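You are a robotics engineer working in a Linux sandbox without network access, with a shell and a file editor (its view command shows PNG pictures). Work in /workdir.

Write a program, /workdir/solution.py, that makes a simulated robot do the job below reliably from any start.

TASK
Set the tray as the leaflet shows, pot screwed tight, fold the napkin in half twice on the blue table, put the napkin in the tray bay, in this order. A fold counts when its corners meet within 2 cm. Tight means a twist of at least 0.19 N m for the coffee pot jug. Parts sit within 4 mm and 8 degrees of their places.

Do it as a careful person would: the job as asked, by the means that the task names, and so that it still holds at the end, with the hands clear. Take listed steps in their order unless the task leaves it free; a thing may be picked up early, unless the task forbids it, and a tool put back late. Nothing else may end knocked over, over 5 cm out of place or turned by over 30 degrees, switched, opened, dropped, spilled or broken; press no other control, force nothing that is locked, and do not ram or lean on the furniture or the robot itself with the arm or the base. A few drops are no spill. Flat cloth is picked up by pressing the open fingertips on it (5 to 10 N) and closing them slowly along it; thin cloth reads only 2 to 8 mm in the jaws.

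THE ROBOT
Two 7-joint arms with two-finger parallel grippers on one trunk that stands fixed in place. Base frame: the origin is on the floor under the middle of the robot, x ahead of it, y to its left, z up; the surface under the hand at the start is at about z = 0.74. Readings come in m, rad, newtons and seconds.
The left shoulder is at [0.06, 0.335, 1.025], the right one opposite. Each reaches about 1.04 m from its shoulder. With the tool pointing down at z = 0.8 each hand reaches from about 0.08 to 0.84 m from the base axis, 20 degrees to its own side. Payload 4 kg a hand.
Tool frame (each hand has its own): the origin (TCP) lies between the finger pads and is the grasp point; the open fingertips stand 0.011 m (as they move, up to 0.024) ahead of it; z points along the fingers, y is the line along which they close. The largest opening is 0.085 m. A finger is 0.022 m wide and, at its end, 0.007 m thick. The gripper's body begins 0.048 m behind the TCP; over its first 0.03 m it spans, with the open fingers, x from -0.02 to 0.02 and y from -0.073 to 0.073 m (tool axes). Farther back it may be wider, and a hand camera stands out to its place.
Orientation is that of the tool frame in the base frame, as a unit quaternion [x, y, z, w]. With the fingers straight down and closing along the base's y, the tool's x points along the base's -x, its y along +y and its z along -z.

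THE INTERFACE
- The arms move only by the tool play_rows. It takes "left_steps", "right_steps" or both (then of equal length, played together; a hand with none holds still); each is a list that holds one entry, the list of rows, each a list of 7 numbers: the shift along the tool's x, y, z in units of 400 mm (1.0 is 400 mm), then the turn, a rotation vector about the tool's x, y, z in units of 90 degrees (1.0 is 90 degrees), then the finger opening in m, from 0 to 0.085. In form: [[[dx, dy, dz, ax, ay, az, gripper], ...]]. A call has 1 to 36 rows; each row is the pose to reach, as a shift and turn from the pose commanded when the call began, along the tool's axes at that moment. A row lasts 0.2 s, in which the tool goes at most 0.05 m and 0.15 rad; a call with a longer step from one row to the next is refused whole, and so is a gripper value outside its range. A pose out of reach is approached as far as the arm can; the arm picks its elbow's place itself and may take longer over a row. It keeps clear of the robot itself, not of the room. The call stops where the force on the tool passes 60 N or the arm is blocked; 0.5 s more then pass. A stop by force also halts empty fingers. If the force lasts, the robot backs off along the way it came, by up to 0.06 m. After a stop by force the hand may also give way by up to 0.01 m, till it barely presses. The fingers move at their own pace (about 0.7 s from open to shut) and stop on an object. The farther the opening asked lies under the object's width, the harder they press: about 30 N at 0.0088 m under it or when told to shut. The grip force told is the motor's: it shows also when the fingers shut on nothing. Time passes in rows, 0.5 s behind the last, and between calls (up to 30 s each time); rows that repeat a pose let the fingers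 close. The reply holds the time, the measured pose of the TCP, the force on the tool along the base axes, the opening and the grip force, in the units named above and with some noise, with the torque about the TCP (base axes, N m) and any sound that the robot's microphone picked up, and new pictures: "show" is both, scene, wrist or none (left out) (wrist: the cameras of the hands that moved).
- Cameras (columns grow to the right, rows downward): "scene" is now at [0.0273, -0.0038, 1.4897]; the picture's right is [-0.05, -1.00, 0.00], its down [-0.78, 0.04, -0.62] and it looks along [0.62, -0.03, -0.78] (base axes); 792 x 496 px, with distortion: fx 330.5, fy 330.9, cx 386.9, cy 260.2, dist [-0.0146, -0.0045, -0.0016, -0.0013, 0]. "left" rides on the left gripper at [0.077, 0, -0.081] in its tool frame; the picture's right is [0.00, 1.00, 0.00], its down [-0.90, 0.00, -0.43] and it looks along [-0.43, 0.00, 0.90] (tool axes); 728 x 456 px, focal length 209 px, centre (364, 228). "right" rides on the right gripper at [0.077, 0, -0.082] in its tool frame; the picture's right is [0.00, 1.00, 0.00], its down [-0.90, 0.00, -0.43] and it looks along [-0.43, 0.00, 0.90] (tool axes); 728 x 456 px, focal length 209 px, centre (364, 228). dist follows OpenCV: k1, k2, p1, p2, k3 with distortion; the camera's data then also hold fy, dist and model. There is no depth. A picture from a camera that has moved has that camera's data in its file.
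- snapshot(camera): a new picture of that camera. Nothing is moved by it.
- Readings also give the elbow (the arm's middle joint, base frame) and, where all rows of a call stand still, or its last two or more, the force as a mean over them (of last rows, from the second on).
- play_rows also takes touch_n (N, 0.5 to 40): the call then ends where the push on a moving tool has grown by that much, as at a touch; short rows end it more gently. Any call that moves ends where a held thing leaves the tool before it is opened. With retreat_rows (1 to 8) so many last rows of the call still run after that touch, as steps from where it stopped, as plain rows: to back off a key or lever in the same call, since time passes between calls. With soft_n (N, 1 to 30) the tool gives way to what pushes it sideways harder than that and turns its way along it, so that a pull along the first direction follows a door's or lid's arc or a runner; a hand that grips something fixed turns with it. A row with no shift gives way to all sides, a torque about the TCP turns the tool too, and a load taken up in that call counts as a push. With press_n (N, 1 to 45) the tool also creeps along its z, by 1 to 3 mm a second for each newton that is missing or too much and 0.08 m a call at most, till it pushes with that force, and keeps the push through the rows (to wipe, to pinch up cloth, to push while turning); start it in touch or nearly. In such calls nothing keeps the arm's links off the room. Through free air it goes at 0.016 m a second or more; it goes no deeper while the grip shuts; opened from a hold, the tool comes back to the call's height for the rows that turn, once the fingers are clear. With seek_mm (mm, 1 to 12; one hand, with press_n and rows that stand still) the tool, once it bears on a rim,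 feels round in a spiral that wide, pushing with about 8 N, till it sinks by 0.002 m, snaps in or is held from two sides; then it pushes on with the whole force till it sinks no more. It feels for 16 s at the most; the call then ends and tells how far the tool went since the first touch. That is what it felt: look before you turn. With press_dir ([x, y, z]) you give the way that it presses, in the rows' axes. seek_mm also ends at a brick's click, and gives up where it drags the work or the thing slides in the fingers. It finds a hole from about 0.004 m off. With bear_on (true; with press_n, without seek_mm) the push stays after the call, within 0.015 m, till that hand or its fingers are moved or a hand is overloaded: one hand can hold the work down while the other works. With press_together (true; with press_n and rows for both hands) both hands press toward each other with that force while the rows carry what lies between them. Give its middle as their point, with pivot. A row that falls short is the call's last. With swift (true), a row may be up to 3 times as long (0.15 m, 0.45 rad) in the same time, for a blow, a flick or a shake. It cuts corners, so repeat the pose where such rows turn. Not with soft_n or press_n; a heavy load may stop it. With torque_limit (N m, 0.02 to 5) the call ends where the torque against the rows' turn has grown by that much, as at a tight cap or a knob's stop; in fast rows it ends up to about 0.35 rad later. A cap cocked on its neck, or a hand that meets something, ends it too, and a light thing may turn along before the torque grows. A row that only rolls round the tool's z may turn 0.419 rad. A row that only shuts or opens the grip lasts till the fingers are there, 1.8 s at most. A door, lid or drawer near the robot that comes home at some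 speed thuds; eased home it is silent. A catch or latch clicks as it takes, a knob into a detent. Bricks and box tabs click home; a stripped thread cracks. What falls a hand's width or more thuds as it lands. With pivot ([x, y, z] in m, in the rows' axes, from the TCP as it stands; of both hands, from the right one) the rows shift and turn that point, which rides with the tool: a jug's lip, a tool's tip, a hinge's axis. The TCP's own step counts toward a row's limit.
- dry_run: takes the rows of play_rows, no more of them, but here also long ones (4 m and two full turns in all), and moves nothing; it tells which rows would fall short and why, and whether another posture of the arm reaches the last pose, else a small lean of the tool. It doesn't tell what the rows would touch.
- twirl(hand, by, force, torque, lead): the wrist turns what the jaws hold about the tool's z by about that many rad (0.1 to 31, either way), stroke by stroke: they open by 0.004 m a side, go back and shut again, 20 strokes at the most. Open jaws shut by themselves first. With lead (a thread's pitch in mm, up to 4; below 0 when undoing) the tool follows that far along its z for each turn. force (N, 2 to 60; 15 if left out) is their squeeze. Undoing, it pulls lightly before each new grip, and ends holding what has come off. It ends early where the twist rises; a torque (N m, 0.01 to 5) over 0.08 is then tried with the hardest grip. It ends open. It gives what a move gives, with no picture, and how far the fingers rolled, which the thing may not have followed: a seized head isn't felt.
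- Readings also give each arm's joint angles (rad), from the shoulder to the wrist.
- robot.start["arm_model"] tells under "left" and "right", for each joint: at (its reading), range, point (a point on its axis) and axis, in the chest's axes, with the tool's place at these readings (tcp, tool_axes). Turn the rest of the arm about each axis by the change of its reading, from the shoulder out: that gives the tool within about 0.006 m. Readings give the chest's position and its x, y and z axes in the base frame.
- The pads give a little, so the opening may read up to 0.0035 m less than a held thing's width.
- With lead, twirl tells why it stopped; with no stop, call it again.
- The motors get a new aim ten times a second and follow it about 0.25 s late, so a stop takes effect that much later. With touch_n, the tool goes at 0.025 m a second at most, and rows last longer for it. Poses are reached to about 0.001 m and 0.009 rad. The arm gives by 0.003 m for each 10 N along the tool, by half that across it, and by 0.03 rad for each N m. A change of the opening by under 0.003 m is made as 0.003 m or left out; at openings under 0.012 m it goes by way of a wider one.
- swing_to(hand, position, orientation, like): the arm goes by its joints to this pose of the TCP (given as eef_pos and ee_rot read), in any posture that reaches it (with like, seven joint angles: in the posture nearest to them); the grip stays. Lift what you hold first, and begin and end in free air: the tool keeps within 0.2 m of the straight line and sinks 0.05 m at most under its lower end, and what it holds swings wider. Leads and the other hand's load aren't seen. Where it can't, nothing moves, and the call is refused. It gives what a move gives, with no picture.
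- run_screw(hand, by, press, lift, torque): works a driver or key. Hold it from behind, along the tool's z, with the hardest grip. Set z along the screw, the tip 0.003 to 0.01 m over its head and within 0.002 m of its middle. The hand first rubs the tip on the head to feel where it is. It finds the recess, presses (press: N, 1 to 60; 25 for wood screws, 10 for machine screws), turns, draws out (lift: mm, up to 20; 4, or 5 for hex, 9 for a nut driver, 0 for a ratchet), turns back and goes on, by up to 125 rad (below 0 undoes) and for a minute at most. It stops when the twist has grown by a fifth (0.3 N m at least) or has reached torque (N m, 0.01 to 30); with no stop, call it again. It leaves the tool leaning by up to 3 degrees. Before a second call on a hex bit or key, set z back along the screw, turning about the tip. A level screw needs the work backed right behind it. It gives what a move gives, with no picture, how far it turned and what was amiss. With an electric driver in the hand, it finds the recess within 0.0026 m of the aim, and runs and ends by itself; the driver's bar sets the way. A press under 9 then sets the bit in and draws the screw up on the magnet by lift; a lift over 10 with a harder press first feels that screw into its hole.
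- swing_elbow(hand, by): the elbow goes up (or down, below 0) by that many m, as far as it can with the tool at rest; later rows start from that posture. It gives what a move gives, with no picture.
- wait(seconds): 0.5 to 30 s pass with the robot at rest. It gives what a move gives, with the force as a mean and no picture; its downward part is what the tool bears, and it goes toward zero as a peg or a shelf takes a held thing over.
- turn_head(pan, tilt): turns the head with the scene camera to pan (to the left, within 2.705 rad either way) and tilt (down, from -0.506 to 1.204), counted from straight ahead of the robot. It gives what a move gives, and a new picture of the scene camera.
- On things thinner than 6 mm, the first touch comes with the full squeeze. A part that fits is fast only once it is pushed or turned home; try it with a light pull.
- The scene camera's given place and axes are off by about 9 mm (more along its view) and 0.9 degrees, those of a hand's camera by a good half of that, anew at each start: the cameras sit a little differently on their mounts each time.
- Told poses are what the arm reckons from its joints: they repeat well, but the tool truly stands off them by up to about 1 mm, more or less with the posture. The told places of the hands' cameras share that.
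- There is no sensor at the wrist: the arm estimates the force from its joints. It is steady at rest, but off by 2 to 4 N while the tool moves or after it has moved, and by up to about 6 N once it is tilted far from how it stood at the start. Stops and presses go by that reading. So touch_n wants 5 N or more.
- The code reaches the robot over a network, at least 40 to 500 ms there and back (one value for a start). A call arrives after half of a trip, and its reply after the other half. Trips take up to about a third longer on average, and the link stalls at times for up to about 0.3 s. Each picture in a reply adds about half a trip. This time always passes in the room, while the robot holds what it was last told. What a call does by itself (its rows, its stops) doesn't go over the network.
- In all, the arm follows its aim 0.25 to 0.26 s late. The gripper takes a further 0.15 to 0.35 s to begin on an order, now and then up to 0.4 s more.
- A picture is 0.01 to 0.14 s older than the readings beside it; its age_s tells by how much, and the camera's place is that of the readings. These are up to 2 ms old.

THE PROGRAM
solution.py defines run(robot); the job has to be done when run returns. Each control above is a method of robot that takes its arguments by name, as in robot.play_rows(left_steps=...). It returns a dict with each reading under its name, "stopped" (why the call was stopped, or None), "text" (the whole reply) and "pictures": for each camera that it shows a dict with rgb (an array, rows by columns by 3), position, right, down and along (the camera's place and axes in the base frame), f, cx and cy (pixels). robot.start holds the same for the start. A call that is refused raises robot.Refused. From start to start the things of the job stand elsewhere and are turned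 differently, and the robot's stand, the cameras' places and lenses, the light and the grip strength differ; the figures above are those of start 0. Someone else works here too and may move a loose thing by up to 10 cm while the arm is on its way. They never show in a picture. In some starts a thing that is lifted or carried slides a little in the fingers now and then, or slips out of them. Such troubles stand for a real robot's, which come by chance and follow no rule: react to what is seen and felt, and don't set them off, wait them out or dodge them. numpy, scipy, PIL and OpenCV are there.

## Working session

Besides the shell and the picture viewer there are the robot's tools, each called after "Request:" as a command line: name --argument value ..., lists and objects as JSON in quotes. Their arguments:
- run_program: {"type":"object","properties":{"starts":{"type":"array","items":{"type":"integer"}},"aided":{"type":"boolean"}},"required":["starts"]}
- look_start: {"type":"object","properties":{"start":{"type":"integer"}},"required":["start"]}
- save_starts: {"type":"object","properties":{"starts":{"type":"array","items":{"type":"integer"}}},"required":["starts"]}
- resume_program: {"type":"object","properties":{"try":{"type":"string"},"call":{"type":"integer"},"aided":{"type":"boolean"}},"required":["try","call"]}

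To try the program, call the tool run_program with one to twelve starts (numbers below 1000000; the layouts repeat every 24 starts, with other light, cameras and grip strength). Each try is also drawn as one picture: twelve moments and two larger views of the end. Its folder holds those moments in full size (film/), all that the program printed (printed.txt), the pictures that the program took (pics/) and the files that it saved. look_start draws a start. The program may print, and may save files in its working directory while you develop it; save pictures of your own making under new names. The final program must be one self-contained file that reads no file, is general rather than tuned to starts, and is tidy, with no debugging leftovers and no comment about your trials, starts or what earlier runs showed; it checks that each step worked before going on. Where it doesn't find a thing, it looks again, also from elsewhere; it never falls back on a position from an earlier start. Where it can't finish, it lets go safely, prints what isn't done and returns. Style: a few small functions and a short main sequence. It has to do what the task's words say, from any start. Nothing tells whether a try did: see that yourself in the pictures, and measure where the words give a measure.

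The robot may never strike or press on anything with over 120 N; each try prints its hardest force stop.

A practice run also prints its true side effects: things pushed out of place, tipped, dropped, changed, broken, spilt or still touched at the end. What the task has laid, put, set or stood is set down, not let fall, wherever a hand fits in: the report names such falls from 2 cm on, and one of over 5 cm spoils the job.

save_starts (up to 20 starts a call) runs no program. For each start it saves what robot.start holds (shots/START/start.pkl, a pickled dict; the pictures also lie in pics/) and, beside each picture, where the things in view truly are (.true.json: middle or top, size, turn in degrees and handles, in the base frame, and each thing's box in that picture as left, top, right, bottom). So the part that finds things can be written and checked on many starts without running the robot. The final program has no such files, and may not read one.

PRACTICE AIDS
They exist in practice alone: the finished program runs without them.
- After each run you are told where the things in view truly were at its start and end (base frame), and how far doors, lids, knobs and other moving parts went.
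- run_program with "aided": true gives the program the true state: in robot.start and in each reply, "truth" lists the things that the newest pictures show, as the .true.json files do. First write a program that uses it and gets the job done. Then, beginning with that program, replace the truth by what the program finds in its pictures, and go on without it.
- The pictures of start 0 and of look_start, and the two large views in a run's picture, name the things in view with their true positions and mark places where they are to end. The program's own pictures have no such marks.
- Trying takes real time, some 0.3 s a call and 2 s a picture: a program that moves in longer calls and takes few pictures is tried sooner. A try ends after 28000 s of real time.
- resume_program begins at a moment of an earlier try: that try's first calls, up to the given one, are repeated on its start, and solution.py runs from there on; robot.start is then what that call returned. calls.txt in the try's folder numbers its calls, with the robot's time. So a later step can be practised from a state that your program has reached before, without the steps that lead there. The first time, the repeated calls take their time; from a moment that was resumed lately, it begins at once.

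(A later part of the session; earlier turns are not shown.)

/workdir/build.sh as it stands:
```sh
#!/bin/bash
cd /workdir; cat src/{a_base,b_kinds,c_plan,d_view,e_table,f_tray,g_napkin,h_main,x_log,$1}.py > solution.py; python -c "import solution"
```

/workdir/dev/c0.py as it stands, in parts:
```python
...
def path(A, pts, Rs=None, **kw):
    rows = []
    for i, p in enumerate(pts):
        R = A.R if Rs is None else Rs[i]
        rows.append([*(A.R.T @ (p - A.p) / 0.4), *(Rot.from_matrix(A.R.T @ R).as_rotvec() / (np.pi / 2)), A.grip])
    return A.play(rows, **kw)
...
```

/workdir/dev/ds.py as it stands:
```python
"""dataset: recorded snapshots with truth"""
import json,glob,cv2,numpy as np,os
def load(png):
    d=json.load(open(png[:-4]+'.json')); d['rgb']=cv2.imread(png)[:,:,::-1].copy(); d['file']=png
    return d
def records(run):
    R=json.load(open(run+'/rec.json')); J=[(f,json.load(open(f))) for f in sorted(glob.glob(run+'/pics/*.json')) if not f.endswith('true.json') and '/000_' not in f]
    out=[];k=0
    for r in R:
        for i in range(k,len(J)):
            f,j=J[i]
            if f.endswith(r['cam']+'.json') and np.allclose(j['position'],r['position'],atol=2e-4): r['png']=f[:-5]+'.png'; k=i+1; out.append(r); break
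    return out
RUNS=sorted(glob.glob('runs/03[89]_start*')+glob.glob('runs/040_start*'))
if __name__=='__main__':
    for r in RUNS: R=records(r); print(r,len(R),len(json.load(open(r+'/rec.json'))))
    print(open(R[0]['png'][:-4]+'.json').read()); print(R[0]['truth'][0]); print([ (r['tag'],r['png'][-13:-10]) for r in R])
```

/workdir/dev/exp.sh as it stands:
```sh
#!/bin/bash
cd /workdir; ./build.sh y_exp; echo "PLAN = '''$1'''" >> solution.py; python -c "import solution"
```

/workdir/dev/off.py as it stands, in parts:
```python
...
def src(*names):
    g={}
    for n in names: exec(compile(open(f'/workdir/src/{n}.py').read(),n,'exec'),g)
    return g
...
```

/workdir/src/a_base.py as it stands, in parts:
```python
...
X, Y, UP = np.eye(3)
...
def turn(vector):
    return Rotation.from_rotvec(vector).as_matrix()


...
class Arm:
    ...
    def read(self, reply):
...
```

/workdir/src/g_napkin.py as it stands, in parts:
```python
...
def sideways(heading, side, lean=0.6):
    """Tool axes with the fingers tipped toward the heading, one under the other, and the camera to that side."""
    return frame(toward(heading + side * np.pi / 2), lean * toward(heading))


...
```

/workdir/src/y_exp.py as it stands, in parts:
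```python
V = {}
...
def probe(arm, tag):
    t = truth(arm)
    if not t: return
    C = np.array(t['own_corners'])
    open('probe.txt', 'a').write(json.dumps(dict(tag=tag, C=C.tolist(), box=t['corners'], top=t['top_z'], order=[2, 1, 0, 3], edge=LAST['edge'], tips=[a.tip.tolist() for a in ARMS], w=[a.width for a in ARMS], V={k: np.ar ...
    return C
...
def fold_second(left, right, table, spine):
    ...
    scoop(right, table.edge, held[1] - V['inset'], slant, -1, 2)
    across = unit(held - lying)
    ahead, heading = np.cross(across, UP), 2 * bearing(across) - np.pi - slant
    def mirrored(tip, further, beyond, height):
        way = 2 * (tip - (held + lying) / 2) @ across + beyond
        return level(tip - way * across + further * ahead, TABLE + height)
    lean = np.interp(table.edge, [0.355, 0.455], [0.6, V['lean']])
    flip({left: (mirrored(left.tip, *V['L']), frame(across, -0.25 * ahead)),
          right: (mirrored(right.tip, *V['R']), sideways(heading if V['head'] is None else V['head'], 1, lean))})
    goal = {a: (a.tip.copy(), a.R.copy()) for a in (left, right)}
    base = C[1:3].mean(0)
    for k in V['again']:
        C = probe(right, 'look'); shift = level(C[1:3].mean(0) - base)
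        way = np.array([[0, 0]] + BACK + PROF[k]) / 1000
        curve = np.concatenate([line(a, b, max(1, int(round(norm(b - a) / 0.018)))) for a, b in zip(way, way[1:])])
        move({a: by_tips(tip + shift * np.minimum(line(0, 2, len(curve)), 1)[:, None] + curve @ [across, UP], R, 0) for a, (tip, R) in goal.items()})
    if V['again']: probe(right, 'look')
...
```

Request:
run_program --starts '[1203,1218,1227,1251,1275,1242,1266,1299,1219,1243,1258,1234]' --aided true

```text
start 1203: the program ran to its end; ended at 86 s after 32 calls; force stops 0; side effects: cafe napkin is still touched; picture: runs/079_start1203/film.png
truly, at the start (base frame, m): coffee pot boiler middle [0.829, -0.126, 0.772], turned -115.0 degrees; coffee funnel middle [0.52, -0.388, 0.779], turned -96.0 degrees; filter gasket middle [0.512, -0.458, 0.762], turned -96.0 degrees; coffee pot lid middle [0.722, -0.093, 0.757], turned -93.0 degrees; demitasse middle [0.642, -0.683, 0.762], turned 11.0 degrees; demitasse middle [0.537, -0.553, 0.762], turned 161.0 degrees; blue sugar bowl middle [0.548, -0.074, 0.758], turned -85.0 degrees; sugar bowl lid middle [0.624, -0.128, 0.755], turned -107.0 degrees; coffee pot jug middle [0.529, -0.2, 0.775], turned 96.0 degrees; napkin middle [0.678, 0.186, 0.74], its own corners [[0.57, 0.38, 0.741], [0.487, 0.089, 0.741], [0.778, 0.0, 0.741], [0.86, 0.291, 0.742]], 100% lying open; blue table top [0.815, -0.15, 0.74], turned -90.0 degrees; tray bay top [0.72, -0.482, 0.745], turned -90.0 degrees; funnel rest middle [0.516, -0.423, 0.759], turned -96.0 degrees; coffee tray middle [0.72, -0.4, 0.75], turned -90.0 degrees
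truly, at the end (base frame, m): coffee pot boiler middle [0.829, -0.126, 0.772], turned -115.0 degrees; coffee funnel middle [0.52, -0.388, 0.779], turned -96.0 degrees; filter gasket middle [0.512, -0.458, 0.762], turned -96.0 degrees; demitasse middle [0.642, -0.683, 0.762], turned 11.0 degrees; demitasse middle [0.537, -0.553, 0.762], turned 161.0 degrees; blue sugar bowl middle [0.548, -0.074, 0.758], turned -85.0 degrees; napkin middle [0.507, 0.161, 0.742], its own corners [[0.457, 0.309, 0.775], [0.433, 0.017, 0.735], [0.436, 0.012, 0.732], [0.454, 0.307, 0.767]], 51% lying open; tray bay top [0.72, -0.482, 0.745], turned -90.0 degrees
regrip regrip regrip FAILED the napkin's corners could not be gripped

start 1218: the program ran to its end; ended at 167 s after 64 calls; force stops 0; side effects: none; picture: runs/079_start1218/film.png
truly, at the start (base frame, m): coffee pot boiler middle [0.805, -0.078, 0.772], turned -114.0 degrees; coffee funnel middle [0.531, -0.25, 0.779], turned -102.0 degrees; filter gasket middle [0.516, -0.319, 0.762], turned -102.0 degrees; coffee pot lid middle [0.7, -0.08, 0.757], turned -90.0 degrees; demitasse middle [0.554, -0.439, 0.762], turned 45.0 degrees; demitasse middle [0.651, -0.594, 0.762], turned 28.0 degrees; blue sugar bowl middle [0.525, -0.021, 0.758], turned -159.0 degrees; sugar bowl lid middle [0.624, -0.097, 0.755], turned -89.0 degrees; coffee pot jug middle [0.518, -0.13, 0.775], turned -11.0 degrees; napkin middle [0.686, 0.198, 0.74], its own corners [[0.523, 0.349, 0.741], [0.535, 0.047, 0.741], [0.839, 0.053, 0.741], [0.827, 0.355, 0.742]], 100% lying open; blue table top [0.815, -0.1, 0.74], turned -90.0 degrees; tray bay top [0.72, -0.432, 0.745], turned -90.0 degrees; funnel rest middle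 [0.524, -0.284, 0.759], turned -102.0 degrees; coffee tray middle [0.72, -0.35, 0.75], turned -90.0 degrees
truly, at the end (base frame, m): coffee pot boiler middle [0.805, -0.078, 0.772], turned -114.0 degrees; coffee funnel middle [0.531, -0.25, 0.779], turned -102.0 degrees; filter gasket middle [0.516, -0.319, 0.762], turned -102.0 degrees; coffee pot lid middle [0.7, -0.08, 0.757], turned -90.0 degrees; demitasse middle [0.554, -0.439, 0.762], turned 45.0 degrees; demitasse middle [0.651, -0.594, 0.762], turned 28.0 degrees; blue sugar bowl middle [0.525, -0.021, 0.758], turned -159.0 degrees; sugar bowl lid middle [0.624, -0.097, 0.755], turned -89.0 degrees; coffee pot jug middle [0.518, -0.13, 0.775], turned -11.0 degrees; napkin middle [0.717, -0.448, 0.753], its own corners [[0.642, -0.508, 0.747], [0.646, -0.514, 0.747], [0.656, -0.514, 0.747], [0.652, -0.517, 0.752]], 24% lying open; blue table top [0.815, -0.1, 0.74], turned -90.0 degrees; tray bay top [0.72, -0.432, 0.745], turned -90.0 degrees; coffee tray middle [0.72, -0.35, 0.75], turned -90.0 degrees; funnel rest middle [0.524, -0.284, 0.759], turned -102.0 degrees; coffee tray leaflet middle [1.01, -0.255, 0.873], turned -89.0 degrees

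start 1227: the program ran to its end; ended at 81 s after 32 calls; force stops 0; side effects: cafe napkin is still touched; picture: runs/079_start1227/film.png
truly, at the start (base frame, m): coffee pot boiler middle [0.829, -0.126, 0.772], turned -115.0 degrees; coffee funnel middle [0.52, -0.388, 0.779], turned -96.0 degrees; filter gasket middle [0.512, -0.458, 0.762], turned -96.0 degrees; coffee pot lid middle [0.722, -0.093, 0.757], turned -93.0 degrees; demitasse middle [0.642, -0.683, 0.762], turned 11.0 degrees; demitasse middle [0.537, -0.553, 0.762], turned 161.0 degrees; blue sugar bowl middle [0.548, -0.074, 0.758], turned -85.0 degrees; sugar bowl lid middle [0.624, -0.128, 0.755], turned -107.0 degrees; coffee pot jug middle [0.529, -0.2, 0.775], turned 96.0 degrees; napkin middle [0.678, 0.186, 0.74], its own corners [[0.57, 0.38, 0.741], [0.487, 0.089, 0.741], [0.778, 0.0, 0.741], [0.86, 0.291, 0.742]], 100% lying open; blue table top [0.815, -0.15, 0.74], turned -90.0 degrees; tray bay top [0.72, -0.482, 0.745], turned -90.0 degrees; funnel rest middle [0.516, -0.423, 0.759], turned -96.0 degrees; coffee tray middle [0.72, -0.4, 0.75], turned -90.0 degrees
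truly, at the end (base frame, m): coffee pot boiler middle [0.829, -0.126, 0.772], turned -115.0 degrees; coffee funnel middle [0.52, -0.388, 0.779], turned -96.0 degrees; filter gasket middle [0.512, -0.458, 0.762], turned -96.0 degrees; demitasse middle [0.642, -0.683, 0.762], turned 11.0 degrees; demitasse middle [0.537, -0.553, 0.762], turned 161.0 degrees; blue sugar bowl middle [0.548, -0.074, 0.758], turned -85.0 degrees; napkin middle [0.512, 0.16, 0.742], its own corners [[0.452, 0.323, 0.746], [0.432, 0.021, 0.737], [0.439, 0.012, 0.734], [0.457, 0.312, 0.742]], 50% lying open; tray bay top [0.72, -0.482, 0.745], turned -90.0 degrees
regrip regrip regrip FAILED the napkin's corners could not be gripped

start 1251: the program ran to its end; ended at 88 s after 32 calls; force stops 0; side effects: cafe napkin is still touched; picture: runs/079_start1251/film.png
truly, at the start (base frame, m): coffee pot boiler middle [0.829, -0.126, 0.772], turned -115.0 degrees; coffee funnel middle [0.52, -0.388, 0.779], turned -96.0 degrees; filter gasket middle [0.512, -0.458, 0.762], turned -96.0 degrees; coffee pot lid middle [0.722, -0.093, 0.757], turned -93.0 degrees; demitasse middle [0.642, -0.683, 0.762], turned 11.0 degrees; demitasse middle [0.537, -0.553, 0.762], turned 161.0 degrees; blue sugar bowl middle [0.548, -0.074, 0.758], turned -85.0 degrees; sugar bowl lid middle [0.624, -0.128, 0.755], turned -107.0 degrees; coffee pot jug middle [0.529, -0.2, 0.775], turned 96.0 degrees; napkin middle [0.678, 0.186, 0.74], its own corners [[0.57, 0.38, 0.741], [0.487, 0.089, 0.741], [0.778, 0.0, 0.741], [0.86, 0.291, 0.742]], 100% lying open; blue table top [0.815, -0.15, 0.74], turned -90.0 degrees; tray bay top [0.72, -0.482, 0.745], turned -90.0 degrees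; funnel rest middle [0.516, -0.423, 0.759], turned -96.0 degrees; coffee tray middle [0.72, -0.4, 0.75], turned -90.0 degrees
truly, at the end (base frame, m): coffee pot boiler middle [0.829, -0.126, 0.772], turned -115.0 degrees; coffee funnel middle [0.52, -0.388, 0.779], turned -96.0 degrees; filter gasket middle [0.512, -0.458, 0.762], turned -96.0 degrees; demitasse middle [0.642, -0.683, 0.762], turned 11.0 degrees; demitasse middle [0.537, -0.553, 0.762], turned 161.0 degrees; blue sugar bowl middle [0.548, -0.074, 0.758], turned -85.0 degrees; napkin middle [0.508, 0.159, 0.742], its own corners [[0.457, 0.306, 0.78], [0.432, 0.016, 0.735], [0.438, 0.01, 0.732], [0.455, 0.302, 0.767]], 50% lying open; tray bay top [0.72, -0.482, 0.745], turned -90.0 degrees
regrip regrip regrip FAILED the napkin's corners could not be gripped

start 1275: the program ran to its end; ended at 148 s after 57 calls; force stops 0; side effects: none; picture: runs/079_start1275/film.png
truly, at the start (base frame, m): coffee pot boiler middle [0.829, -0.126, 0.772], turned -115.0 degrees; coffee funnel middle [0.52, -0.388, 0.779], turned -96.0 degrees; filter gasket middle [0.512, -0.458, 0.762], turned -96.0 degrees; coffee pot lid middle [0.722, -0.093, 0.757], turned -93.0 degrees; demitasse middle [0.642, -0.683, 0.762], turned 11.0 degrees; demitasse middle [0.537, -0.553, 0.762], turned 161.0 degrees; blue sugar bowl middle [0.548, -0.074, 0.758], turned -85.0 degrees; sugar bowl lid middle [0.624, -0.128, 0.755], turned -107.0 degrees; coffee pot jug middle [0.529, -0.2, 0.775], turned 96.0 degrees; napkin middle [0.678, 0.186, 0.74], its own corners [[0.57, 0.38, 0.741], [0.487, 0.089, 0.741], [0.778, 0.0, 0.741], [0.86, 0.291, 0.742]], 100% lying open; blue table top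 [0.815, -0.15, 0.74], turned -90.0 degrees; tray bay top [0.72, -0.482, 0.745], turned -90.0 degrees; funnel rest middle [0.516, -0.423, 0.759], turned -96.0 degrees; coffee tray middle [0.72, -0.4, 0.75], turned -90.0 degrees
truly, at the end (base frame, m): coffee pot boiler middle [0.829, -0.126, 0.772], turned -115.0 degrees; coffee funnel middle [0.52, -0.388, 0.779], turned -96.0 degrees; filter gasket middle [0.512, -0.458, 0.762], turned -96.0 degrees; coffee pot lid middle [0.722, -0.093, 0.757], turned -93.0 degrees; demitasse middle [0.642, -0.683, 0.762], turned 11.0 degrees; demitasse middle [0.537, -0.553, 0.762], turned 161.0 degrees; blue sugar bowl middle [0.548, -0.074, 0.758], turned -85.0 degrees; sugar bowl lid middle [0.624, -0.128, 0.755], turned -107.0 degrees; coffee pot jug middle [0.529, -0.2, 0.775], turned 96.0 degrees; napkin middle [0.714, -0.493, 0.753], its own corners [[0.637, -0.563, 0.747], [0.644, -0.568, 0.748], [0.648, -0.564, 0.747], [0.646, -0.555, 0.752]], 25% lying open; blue table top [0.815, -0.15, 0.74], turned -90.0 degrees; tray bay top [0.72, -0.482, 0.745], turned -90.0 degrees; coffee tray middle [0.72, -0.4, 0.75], turned -90.0 degrees; funnel rest middle [0.516, -0.423, 0.759], turned -96.0 degrees; coffee tray leaflet middle [0.999, -0.43, 0.873], turned -102.0 degrees

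start 1242: the program ran to its end; ended at 169 s after 64 calls; force stops 0; side effects: none; picture: runs/079_start1242/film.png
truly, at the start (base frame, m): coffee pot boiler middle [0.805, -0.078, 0.772], turned -114.0 degrees; coffee funnel middle [0.531, -0.25, 0.779], turned -102.0 degrees; filter gasket middle [0.517, -0.319, 0.762], turned -102.0 degrees; coffee pot lid middle [0.7, -0.08, 0.757], turned -90.0 degrees; demitasse middle [0.554, -0.439, 0.762], turned 45.0 degrees; demitasse middle [0.651, -0.593, 0.762], turned 28.0 degrees; blue sugar bowl middle [0.525, -0.021, 0.758], turned -159.0 degrees; sugar bowl lid middle [0.624, -0.097, 0.755], turned -89.0 degrees; coffee pot jug middle [0.518, -0.13, 0.775], turned -11.0 degrees; napkin middle [0.686, 0.198, 0.74], its own corners [[0.523, 0.349, 0.741], [0.535, 0.047, 0.741], [0.839, 0.053, 0.741], [0.827, 0.355, 0.742]], 100% lying open; blue table top [0.815, -0.1, 0.74], turned -90.0 degrees; tray bay top [0.72, -0.432, 0.745], turned -90.0 degrees; funnel rest middle [0.524, -0.284, 0.759], turned -102.0 degrees; coffee tray middle [0.72, -0.35, 0.75], turned -90.0 degrees
truly, at the end (base frame, m): coffee pot boiler middle [0.805, -0.078, 0.772], turned -114.0 degrees; coffee funnel middle [0.531, -0.25, 0.779], turned -102.0 degrees; filter gasket middle [0.517, -0.319, 0.762], turned -102.0 degrees; coffee pot lid middle [0.7, -0.08, 0.757], turned -90.0 degrees; demitasse middle [0.554, -0.439, 0.762], turned 45.0 degrees; demitasse middle [0.651, -0.593, 0.762], turned 28.0 degrees; blue sugar bowl middle [0.525, -0.021, 0.758], turned -159.0 degrees; sugar bowl lid middle [0.624, -0.097, 0.755], turned -89.0 degrees; coffee pot jug middle [0.518, -0.13, 0.775],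 turned -11.0 degrees; napkin middle [0.715, -0.447, 0.754], its own corners [[0.641, -0.507, 0.748], [0.642, -0.516, 0.748], [0.65, -0.514, 0.747], [0.653, -0.513, 0.751]], 24% lying open; blue table top [0.815, -0.1, 0.74], turned -90.0 degrees; tray bay top [0.72, -0.432, 0.745], turned -90.0 degrees; coffee tray middle [0.72, -0.35, 0.75], turned -90.0 degrees; funnel rest middle [0.524, -0.284, 0.759], turned -102.0 degrees; coffee tray leaflet middle [1.01, -0.255, 0.873], turned -89.0 degrees

start 1266: the program ran to its end; ended at 119 s after 39 calls; force stops 0; side effects: cafe napkin is still touched; picture: runs/079_start1266/film.png
truly, at the start (base frame, m): coffee pot boiler middle [0.805, -0.078, 0.772], turned -114.0 degrees; coffee funnel middle [0.531, -0.25, 0.779], turned -102.0 degrees; filter gasket middle [0.516, -0.319, 0.762], turned -102.0 degrees; coffee pot lid middle [0.7, -0.08, 0.757], turned -90.0 degrees; demitasse middle [0.554, -0.439, 0.762], turned 45.0 degrees; demitasse middle [0.651, -0.594, 0.762], turned 28.0 degrees; blue sugar bowl middle [0.525, -0.021, 0.758], turned -159.0 degrees; sugar bowl lid middle [0.624, -0.097, 0.755], turned -89.0 degrees; coffee pot jug middle [0.518, -0.13, 0.775], turned -11.0 degrees; napkin middle [0.686, 0.198, 0.74], its own corners [[0.523, 0.349, 0.741], [0.535, 0.047, 0.741], [0.839, 0.053, 0.741], [0.827, 0.355, 0.742]], 100% lying open; blue table top [0.815, -0.1, 0.74], turned -90.0 degrees; tray bay top [0.72, -0.432, 0.745], turned -90.0 degrees; funnel rest middle [0.524, -0.284, 0.759], turned -102.0 degrees; coffee tray middle [0.72, -0.35, 0.75], turned -90.0 degrees
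truly, at the end (base frame, m): coffee pot boiler middle [0.805, -0.078, 0.772], turned -114.0 degrees; coffee funnel middle [0.531, -0.25, 0.779], turned -102.0 degrees; filter gasket middle [0.516, -0.319, 0.762], turned -102.0 degrees; demitasse middle [0.554, -0.439, 0.762], turned 45.0 degrees; demitasse middle [0.651, -0.594, 0.762], turned 28.0 degrees; blue sugar bowl middle [0.525, -0.021, 0.758], turned -159.0 degrees; coffee pot jug middle [0.518, -0.13, 0.775], turned -11.0 degrees; napkin middle [0.505, 0.158, 0.741], its own corners [[0.454, 0.317, 0.741], [0.432, 0.018, 0.724], [0.435, 0.013, 0.721], [0.452, 0.308, 0.74]], 49% lying open; tray bay top [0.72, -0.432, 0.745], turned -90.0 degrees
regrip regrip regrip FAILED the napkin's corners could not be gripped

start 1299: the program ran to its end; ended at 96 s after 32 calls; force stops 0; side effects: cafe napkin is still touched; picture: runs/079_start1299/film.png
truly, at the start (base frame, m): coffee pot boiler middle [0.829, -0.125, 0.772], turned -115.0 degrees; coffee funnel middle [0.52, -0.388, 0.779], turned -96.0 degrees; filter gasket middle [0.512, -0.458, 0.762], turned -96.0 degrees; coffee pot lid middle [0.722, -0.093, 0.757], turned -93.0 degrees; demitasse middle [0.642, -0.683, 0.762], turned 11.0 degrees; demitasse middle [0.537, -0.553, 0.762], turned 161.0 degrees; blue sugar bowl middle [0.548, -0.074, 0.758], turned -85.0 degrees; sugar bowl lid middle [0.624, -0.128, 0.755], turned -107.0 degrees; coffee pot jug middle [0.529, -0.2, 0.775], turned 96.0 degrees; napkin middle [0.677, 0.186, 0.74], its own corners [[0.57, 0.38, 0.741], [0.487, 0.089, 0.741], [0.778, 0.001, 0.741], [0.86, 0.291, 0.742]], 100% lying open; blue table top [0.815, -0.15, 0.74], turned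 -90.0 degrees; tray bay top [0.72, -0.482, 0.745], turned -90.0 degrees; funnel rest middle [0.516, -0.423, 0.759], turned -96.0 degrees; coffee tray middle [0.72, -0.4, 0.75], turned -90.0 degrees
truly, at the end (base frame, m): coffee pot boiler middle [0.829, -0.125, 0.772], turned -115.0 degrees; coffee funnel middle [0.52, -0.388, 0.779], turned -96.0 degrees; filter gasket middle [0.512, -0.458, 0.762], turned -96.0 degrees; demitasse middle [0.642, -0.683, 0.762], turned 11.0 degrees; demitasse middle [0.537, -0.553, 0.762], turned 161.0 degrees; blue sugar bowl middle [0.548, -0.074, 0.758], turned -85.0 degrees; napkin middle [0.507, 0.157, 0.742], its own corners [[0.445, 0.311, 0.768], [0.433, 0.012, 0.736], [0.437, 0.006, 0.733], [0.447, 0.305, 0.756]], 52% lying open; tray bay top [0.72, -0.482, 0.745], turned -90.0 degrees
regrip regrip regrip FAILED the napkin's corners could not be gripped

start 1219: the program ran to its end; ended at 147 s after 57 calls; force stops 0; side effects: none; picture: runs/079_start1219/film.png
truly, at the start (base frame, m): coffee pot boiler middle [0.836, -0.073, 0.772], turned -102.0 degrees; coffee funnel middle [0.496, -0.315, 0.779], turned -97.0 degrees; filter gasket middle [0.487, -0.384, 0.762], turned -97.0 degrees; coffee pot lid middle [0.714, -0.078, 0.757], turned -68.0 degrees; demitasse middle [0.477, -0.476, 0.762], turned 150.0 degrees; demitasse middle [0.616, -0.626, 0.762], turned 51.0 degrees; blue sugar bowl middle [0.471, -0.034, 0.758], turned -80.0 degrees; sugar bowl lid middle [0.579, -0.07, 0.755], turned -172.0 degrees; coffee pot jug middle [0.487, -0.141, 0.775], turned 89.0 degrees; napkin middle [0.606, 0.219, 0.74], its own corners [[0.447, 0.374, 0.741], [0.452, 0.071, 0.741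], [0.755, 0.07, 0.741], [0.751, 0.372, 0.742]], 100% lying open; blue table top [0.765, -0.1, 0.74], turned -90.0 degrees; tray bay top [0.67, -0.432, 0.745], turned -90.0 degrees; funnel rest middle [0.491, -0.35, 0.759], turned -97.0 degrees; coffee tray middle [0.67, -0.35, 0.75], turned -90.0 degrees
truly, at the end (base frame, m): coffee pot boiler middle [0.836, -0.073, 0.772], turned -102.0 degrees; coffee funnel middle [0.496, -0.315, 0.779], turned -97.0 degrees; filter gasket middle [0.487, -0.384, 0.762], turned -97.0 degrees; coffee pot lid middle [0.714, -0.078, 0.757], turned -68.0 degrees; demitasse middle [0.477, -0.476, 0.762], turned 150.0 degrees; demitasse middle [0.616, -0.626, 0.762], turned 51.0 degrees; blue sugar bowl middle [0.471, -0.034, 0.758], turned -80.0 degrees; sugar bowl lid middle [0.579, -0.07, 0.755], turned -172.0 degrees; coffee pot jug middle [0.487, -0.141, 0.775], turned 89.0 degrees; napkin middle [0.669, -0.45, 0.75], its own corners [[0.596, -0.524, 0.752], [0.589, -0.514, 0.747], [0.595, -0.512, 0.747], [0.6, -0.51, 0.753]], 27% lying open; blue table top [0.765, -0.1, 0.74], turned -90.0 degrees; tray bay top [0.67, -0.432, 0.745], turned -90.0 degrees; coffee tray middle [0.67, -0.35, 0.75], turned -90.0 degrees; funnel rest middle [0.491, -0.35, 0.759], turned -97.0 degrees

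start 1243: the program ran to its end; ended at 148 s after 57 calls; force stops 0; side effects: none; picture: runs/079_start1243/film.png
truly, at the start (base frame, m): coffee pot boiler middle [0.836, -0.073, 0.772], turned -102.0 degrees; coffee funnel middle [0.496, -0.315, 0.779], turned -97.0 degrees; filter gasket middle [0.487, -0.384, 0.762], turned -97.0 degrees; coffee pot lid middle [0.714, -0.078, 0.757], turned -68.0 degrees; demitasse middle [0.477, -0.476, 0.762], turned 150.0 degrees; demitasse middle [0.616, -0.626, 0.762], turned 51.0 degrees; blue sugar bowl middle [0.471, -0.034, 0.758], turned -80.0 degrees; sugar bowl lid middle [0.579, -0.07, 0.755], turned -172.0 degrees; coffee pot jug middle [0.487, -0.141, 0.775], turned 89.0 degrees; napkin middle [0.606, 0.219, 0.74], its own corners [[0.447, 0.374, 0.741], [0.452, 0.071, 0.741], [0.755, 0.07, 0.741], [0.751, 0.372, 0.742]], 100% lying open; blue table top [0.765, -0.1, 0.74], turned -90.0 degrees; tray bay top [0.67, -0.432, 0.745], turned -90.0 degrees; funnel rest middle [0.491, -0.35, 0.759], turned -97.0 degrees; coffee tray middle [0.67, -0.35, 0.75], turned -90.0 degrees
truly, at the end (base frame, m): coffee pot boiler middle [0.836, -0.073, 0.772], turned -102.0 degrees; coffee funnel middle [0.496, -0.315, 0.779], turned -97.0 degrees; filter gasket middle [0.487, -0.384, 0.762], turned -97.0 degrees; coffee pot lid middle [0.714, -0.078, 0.757], turned -68.0 degrees; demitasse middle [0.477, -0.476, 0.762], turned 150.0 degrees; demitasse middle [0.616, -0.626, 0.762], turned 51.0 degrees; blue sugar bowl middle [0.471, -0.034, 0.758], turned -80.0 degrees; sugar bowl lid middle [0.579, -0.07, 0.755], turned -172.0 degrees; coffee pot jug middle [0.487, -0.141, 0.775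], turned 89.0 degrees; napkin middle [0.667, -0.445, 0.75], its own corners [[0.588, -0.516, 0.748], [0.594, -0.513, 0.747], [0.602, -0.513, 0.747], [0.594, -0.504, 0.75]], 26% lying open; blue table top [0.765, -0.1, 0.74], turned -90.0 degrees; tray bay top [0.67, -0.432, 0.745], turned -90.0 degrees; coffee tray middle [0.67, -0.35, 0.75], turned -90.0 degrees; funnel rest middle [0.491, -0.35, 0.759], turned -97.0 degrees

start 1258: the program ran to its end; ended at 141 s after 57 calls; force stops 0; side effects: none; picture: runs/079_start1258/film.png
truly, at the start (base frame, m): coffee pot boiler middle [0.891, -0.11, 0.772], turned -92.0 degrees; coffee funnel middle [0.482, -0.268, 0.779], turned -85.0 degrees; filter gasket middle [0.488, -0.338, 0.762], turned -85.0 degrees; coffee pot lid middle [0.698, -0.054, 0.757], turned -78.0 degrees; demitasse middle [0.488, -0.432, 0.762], turned -109.0 degrees; demitasse middle [0.472, -0.583, 0.762], turned 137.0 degrees; blue sugar bowl middle [0.481, -0.033, 0.758], turned -105.0 degrees; sugar bowl lid middle [0.615, -0.082, 0.755], turned -90.0 degrees; coffee pot jug middle [0.473, -0.139, 0.775], turned -22.0 degrees; napkin middle [0.696, 0.169, 0.74], its own corners [[0.542, 0.329, 0.741], [0.537, 0.027, 0.741], [0.84, 0.015, 0.741], [0.846, 0.317, 0.742]], 100% lying open; blue table top [0.765, -0.1, 0.74], turned -90.0 degrees; tray bay top [0.67, -0.432, 0.745], turned -90.0 degrees; funnel rest middle [0.485, -0.303, 0.759], turned -85.0 degrees; coffee tray middle [0.67, -0.35, 0.75], turned -90.0 degrees; coffee tray leaflet middle [0.912, -0.403, 0.873], turned -88.0 degrees
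truly, at the end (base frame, m): coffee pot boiler middle [0.891, -0.11, 0.772], turned -92.0 degrees; coffee funnel middle [0.482, -0.268, 0.779], turned -85.0 degrees; filter gasket middle [0.488, -0.338, 0.762], turned -85.0 degrees; coffee pot lid middle [0.698, -0.054, 0.757], turned -78.0 degrees; demitasse middle [0.488, -0.432, 0.762], turned -109.0 degrees; demitasse middle [0.472, -0.583, 0.762], turned 137.0 degrees; blue sugar bowl middle [0.481, -0.033, 0.758], turned -105.0 degrees; sugar bowl lid middle [0.615, -0.082, 0.755], turned -90.0 degrees; coffee pot jug middle [0.473, -0.139, 0.775], turned -22.0 degrees; napkin middle [0.659, -0.434, 0.751], its own corners [[0.596, -0.522, 0.748], [0.592, -0.511, 0.748], [0.6, -0.506, 0.747], [0.597, -0.503, 0.752]], 27% lying open; blue table top [0.765, -0.1, 0.74], turned -90.0 degrees; tray bay top [0.67, -0.432, 0.745], turned -90.0 degrees; coffee tray middle [0.67, -0.35, 0.75], turned -90.0 degrees; funnel rest middle [0.485, -0.303, 0.759], turned -85.0 degrees; coffee tray leaflet middle [0.912, -0.403, 0.873], turned -88.0 degrees

start 1234: the program ran to its end; ended at 138 s after 57 calls; force stops 0; side effects: none; picture: runs/079_start1234/film.png
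truly, at the start (base frame, m): coffee pot boiler middle [0.891, -0.11, 0.772], turned -92.0 degrees; coffee funnel middle [0.482, -0.268, 0.779], turned -85.0 degrees; filter gasket middle [0.488, -0.338, 0.762], turned -85.0 degrees; coffee pot lid middle [0.698, -0.054, 0.757], turned -78.0 degrees; demitasse middle [0.488, -0.432, 0.762], turned -109.0 degrees; demitasse middle [0.472, -0.583, 0.762], turned 137.0 degrees; blue sugar bowl middle [0.481, -0.033, 0.758], turned -105.0 degrees; sugar bowl lid middle [0.615, -0.082, 0.755], turned -90.0 degrees; coffee pot jug middle [0.473, -0.139, 0.775], turned -22.0 degrees; napkin middle [0.696, 0.169, 0.74], its own corners [[0.542, 0.329, 0.741], [0.537, 0.027, 0.741], [0.84, 0.015, 0.741], [0.846, 0.317, 0.742]], 100% lying open; blue table top [0.765, -0.1, 0.74], turned -90.0 degrees; tray bay top [0.67, -0.432, 0.745], turned -90.0 degrees; coffee tray middle [0.67, -0.35, 0.75], turned -90.0 degrees; funnel rest middle [0.485, -0.303, 0.759], turned -85.0 degrees; coffee tray leaflet middle [0.912, -0.403, 0.873], turned -88.0 degrees
truly, at the end (base frame, m): coffee pot boiler middle [0.891, -0.11, 0.772], turned -92.0 degrees; coffee funnel middle [0.482, -0.268, 0.779], turned -85.0 degrees; filter gasket middle [0.488, -0.338, 0.762], turned -85.0 degrees; coffee pot lid middle [0.698, -0.054, 0.757], turned -78.0 degrees; demitasse middle [0.488, -0.432, 0.762], turned -109.0 degrees; demitasse middle [0.472, -0.583, 0.762], turned 137.0 degrees; blue sugar bowl middle [0.481, -0.033, 0.758], turned -105.0 degrees; sugar bowl lid middle [0.615, -0.082, 0.755], turned -90.0 degrees; coffee pot jug middle [0.473, -0.139, 0.775], turned -22.0 degrees; napkin middle [0.664, -0.444, 0.749], its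 own corners [[0.59, -0.518, 0.748], [0.591, -0.514, 0.747], [0.594, -0.509, 0.747], [0.595, -0.507, 0.752]], 26% lying open; blue table top [0.765, -0.1, 0.74], turned -90.0 degrees; tray bay top [0.67, -0.432, 0.745], turned -90.0 degrees; coffee tray middle [0.67, -0.35, 0.75], turned -90.0 degrees; funnel rest middle [0.485, -0.303, 0.759], turned -85.0 degrees; coffee tray leaflet middle [0.912, -0.403, 0.873], turned -88.0 degrees
```

```bash
cd /workdir && K=slant python dev/t14.py 079
```

```text
079 1218 len 136 slack 34 slide  -2 top 42 edge 454| after len 140 slide   0 c0  -4  12 c3   6  -0 b  -5   5| S 17 15 0.25
079 1219 len 140 slack 17 slide   8 top 32 edge 404| after len 142 slide   0 c0   4  -4 c3   8   6 b  -3   3| S 19 15 0.37
079 1242 len 140 slack 23 slide   0 top 40 edge 454| after len 141 slide   0 c0  -2  12 c3  10   0 b  -3   4| S 17 14 0.25
079 1243 len 142 slack 21 slide   2 top 39 edge 404| after len 144 slide   0 c0  -4  -0 c3   1   8 b  -4   7| S 13 14 0.37
079 1258 len 144 slack 18 slide  -4 top 41 edge 404| after len 145 slide  -0 c0   4 -10 c3   4   5 b  -3   2| S 16 19 0.25
079 1234 len 147 slack 13 slide  -1 top 35 edge 404| after len 149 slide   0 c0   1   0 c3   5   5 b  -2   2| S 14 13 0.25
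079 1275 len 147 slack 16 slide  -5 top 39 edge 454| after len 149 slide   1 c0  -2   6 c3   4   7 b  -1   2| S 16 14 0.25
```

```bash
cd /workdir && python - <<'EOF'
import json,glob,numpy as np,re
for d in sorted(glob.glob('runs/079_*')):
    P=[json.loads(l) for l in open(d+'/probe.txt')]
    p=[p for p in P if p['tag']=='scoop0'][0]; C=np.array(p['C'])*1000; e=p['edge']*1000
    t=open(d+'/printed.txt').read()
    L=''
    for f in glob.glob(d+'/*.txt'):
        L+=open(f).read()
    print(d[-4:],p['V']['slant'],'edge %.0f'%e,'c0',(C[0]-[e,0,740]).round(),'c3',(C[3]-[e,0,740]).round(),re.findall(r'scooped \[?([\d.]+)',L), [l for l in L.split('\n') if 'short' in l or 'stopped' in l][:2])
EOF
ls runs/079_start1203 runs/079_start1203/pics; cat runs/079_start1203/log.txt 2>/dev/null | tail -20 | cut -c1-220
```

```text
1203 0.37 edge 454 c0 [-18. 316.   0.] c3 [-13. 311.  -3.] ['0.075', '0.075', '0.075'] []
1218 0.25 edge 454 c0 [-20. 314.  -3.] c3 [-14. 308.  -6.] ['2.1', '3.6'] []
1219 0.37 edge 404 c0 [-20. 316.  -2.] c3 [-14. 310.  -3.] ['2.7', '3.1'] []
1227 0.37 edge 454 c0 [ -7. 322.   2.] c3 [ -2. 312.   1.] ['0.075', '0.075', '0.075'] []
1234 0.25 edge 404 c0 [-16. 320.   0.] c3 [-12. 314.  -1.] ['2', '3.2'] []
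1242 0.25 edge 454 c0 [-21. 315.  -4.] c3 [-12. 310.  -4.] ['2.2', '4'] []
1243 0.37 edge 404 c0 [-18. 316.  -1.] c3 [-12. 309.  -2.] ['2', '3.2'] []
1251 0.37 edge 454 c0 [-18. 315.  -1.] c3 [-13. 309.  -5.] ['0.076', '0.075', '0.076'] []
1258 0.25 edge 404 c0 [-20. 315.  -3.] c3 [-14. 309.  -6.] ['1.9', '3.2'] []
1266 0.25 edge 454 c0 [-20. 314.  -4.] c3 [-13. 309.  -6.] ['0.075', '0.075', '0.075'] []
1275 0.25 edge 454 c0 [-18. 315.  -1.] c3 [-13. 310.  -5.] ['2', '3.2'] []
1299 0.37 edge 454 c0 [-20. 314.  -3.] c3 [-13. 308.  -6.] ['0.075', '0.076', '0.076'] []
runs/079_start1203:
calls.txt
film
film.png
log.txt
pics
printed.txt
probe.txt
solution.py

runs/079_start1203/pics:
000_left.json
000_left.png
000_right.json
000_right.png
000_scene.json
000_scene.png
010_left.json
010_left.png
014_left.json
014_left.png
025_right.json
025_right.png
031_right.json
031_right.png
0 {'again': [], 'ex': [0, -0.035, 0.003, 0.012, 0, 0], 'en': 5, 'pat': [0.018, 0.025], 'head': None, 'inplane': 0, 'adv': 0.006, 'inset': 0.017, 'lean': 0.6, 'w': 0.012, 'L': [0.001, 0.004, 0.016], 'R': [0.004, -0.002, 0
44 pinch [2.4 4.1]
73 NOT OK right [-0.009 -0.003 -0.035] [0.84 1.3 -0.8 1.1 1.6 1 3.07] None
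75 NOT OK right [0.031 0.012 -0.019] [0.85 1.28 -0.76 1.11 1.57 0.98 3.06] None
75 scooped [0.075]
76 NOT OK right [-14.6 -6.6 -1.7] [0.85 1.22 -0.78 1.15 1.53 1.01 3.06] None
78 NOT OK right [-0.016 -0.006 -0.035] [0.84 1.29 -0.8 1.1 1.59 1 3.07] None
80 NOT OK right [24.6 9 -19.4] [0.85 1.28 -0.76 1.11 1.56 0.98 3.07] None
80 scooped [0.075]
82 NOT OK right [-13.7 -5.4 -3.5] [0.84 1.24 -0.81 1.14 1.57 1.04 3.06] None
84 NOT OK right [-0.019 -0.007 -0.035] [0.85 1.29 -0.78 1.1 1.57 0.99 3.08] None
85 NOT OK right [21.5 7.8 -19.2] [0.84 1.29 -0.8 1.11 1.61 1 3.06] None
85 scooped [0.075]
86 NOT OK right [-15.4 -6.2 -6.5] [0.84 1.24 -0.81 1.14 1.57 1.04 3.06] None
```

```bash
cd /workdir
python - <<'EOF'
s=open('/workdir/src/y_exp.py').read()
s=s.replace("sideways(heading if V['head'] is None else V['head'], 1, lean))})","turn((V.get('over', slant) - slant) * (0.83 * ahead - 0.44 * UP)) @ sideways(heading, 1, lean))})")
open('/workdir/src/y_exp.py','w').write(s)
EOF
python - <<'EOF'
import sys; sys.path.insert(0,'/workdir/dev')
from off import *
g=src('a_base','b_kinds','c_plan','d_view','g_napkin'); sideways,turn=g['sideways'],g['turn']
def ydir(s,over):
    R=turn((over-s)*np.array([.83,0,-.44]))@sideways(-s,1); return (np.cos(s)*R[:,0]-np.sin(s)*R[:,2]).round(2), R[:,2].round(2)
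print(ydir(.25,.25),ydir(.03,.25),ydir(.03,.03),ydir(.03,.4))
EOF
dev/exp.sh "T=[0,3,12,25,28,33,35,36]; V.update(bay=1, over=pick(.27,.42), gone=(T,[0,.07,.24,.45,.62,.944,.98,1]), rise=(T,[0,.04,.073,.087,.087,.018,.009,0]), R=[.004,-.002,.015], L=[.001,.004,.016])"
```

```text
(array([0.1 , 0.97, 0.2 ]), array([ 0.55, -0.14, -0.83])) (array([0.11, 0.97, 0.21]), array([ 0.57,  0.08, -0.82])) (array([0.01, 1.  , 0.02]), array([ 0.56, -0.02, -0.83])) (array([0.17, 0.93, 0.32]), array([ 0.57,  0.14, -0.81]))
```

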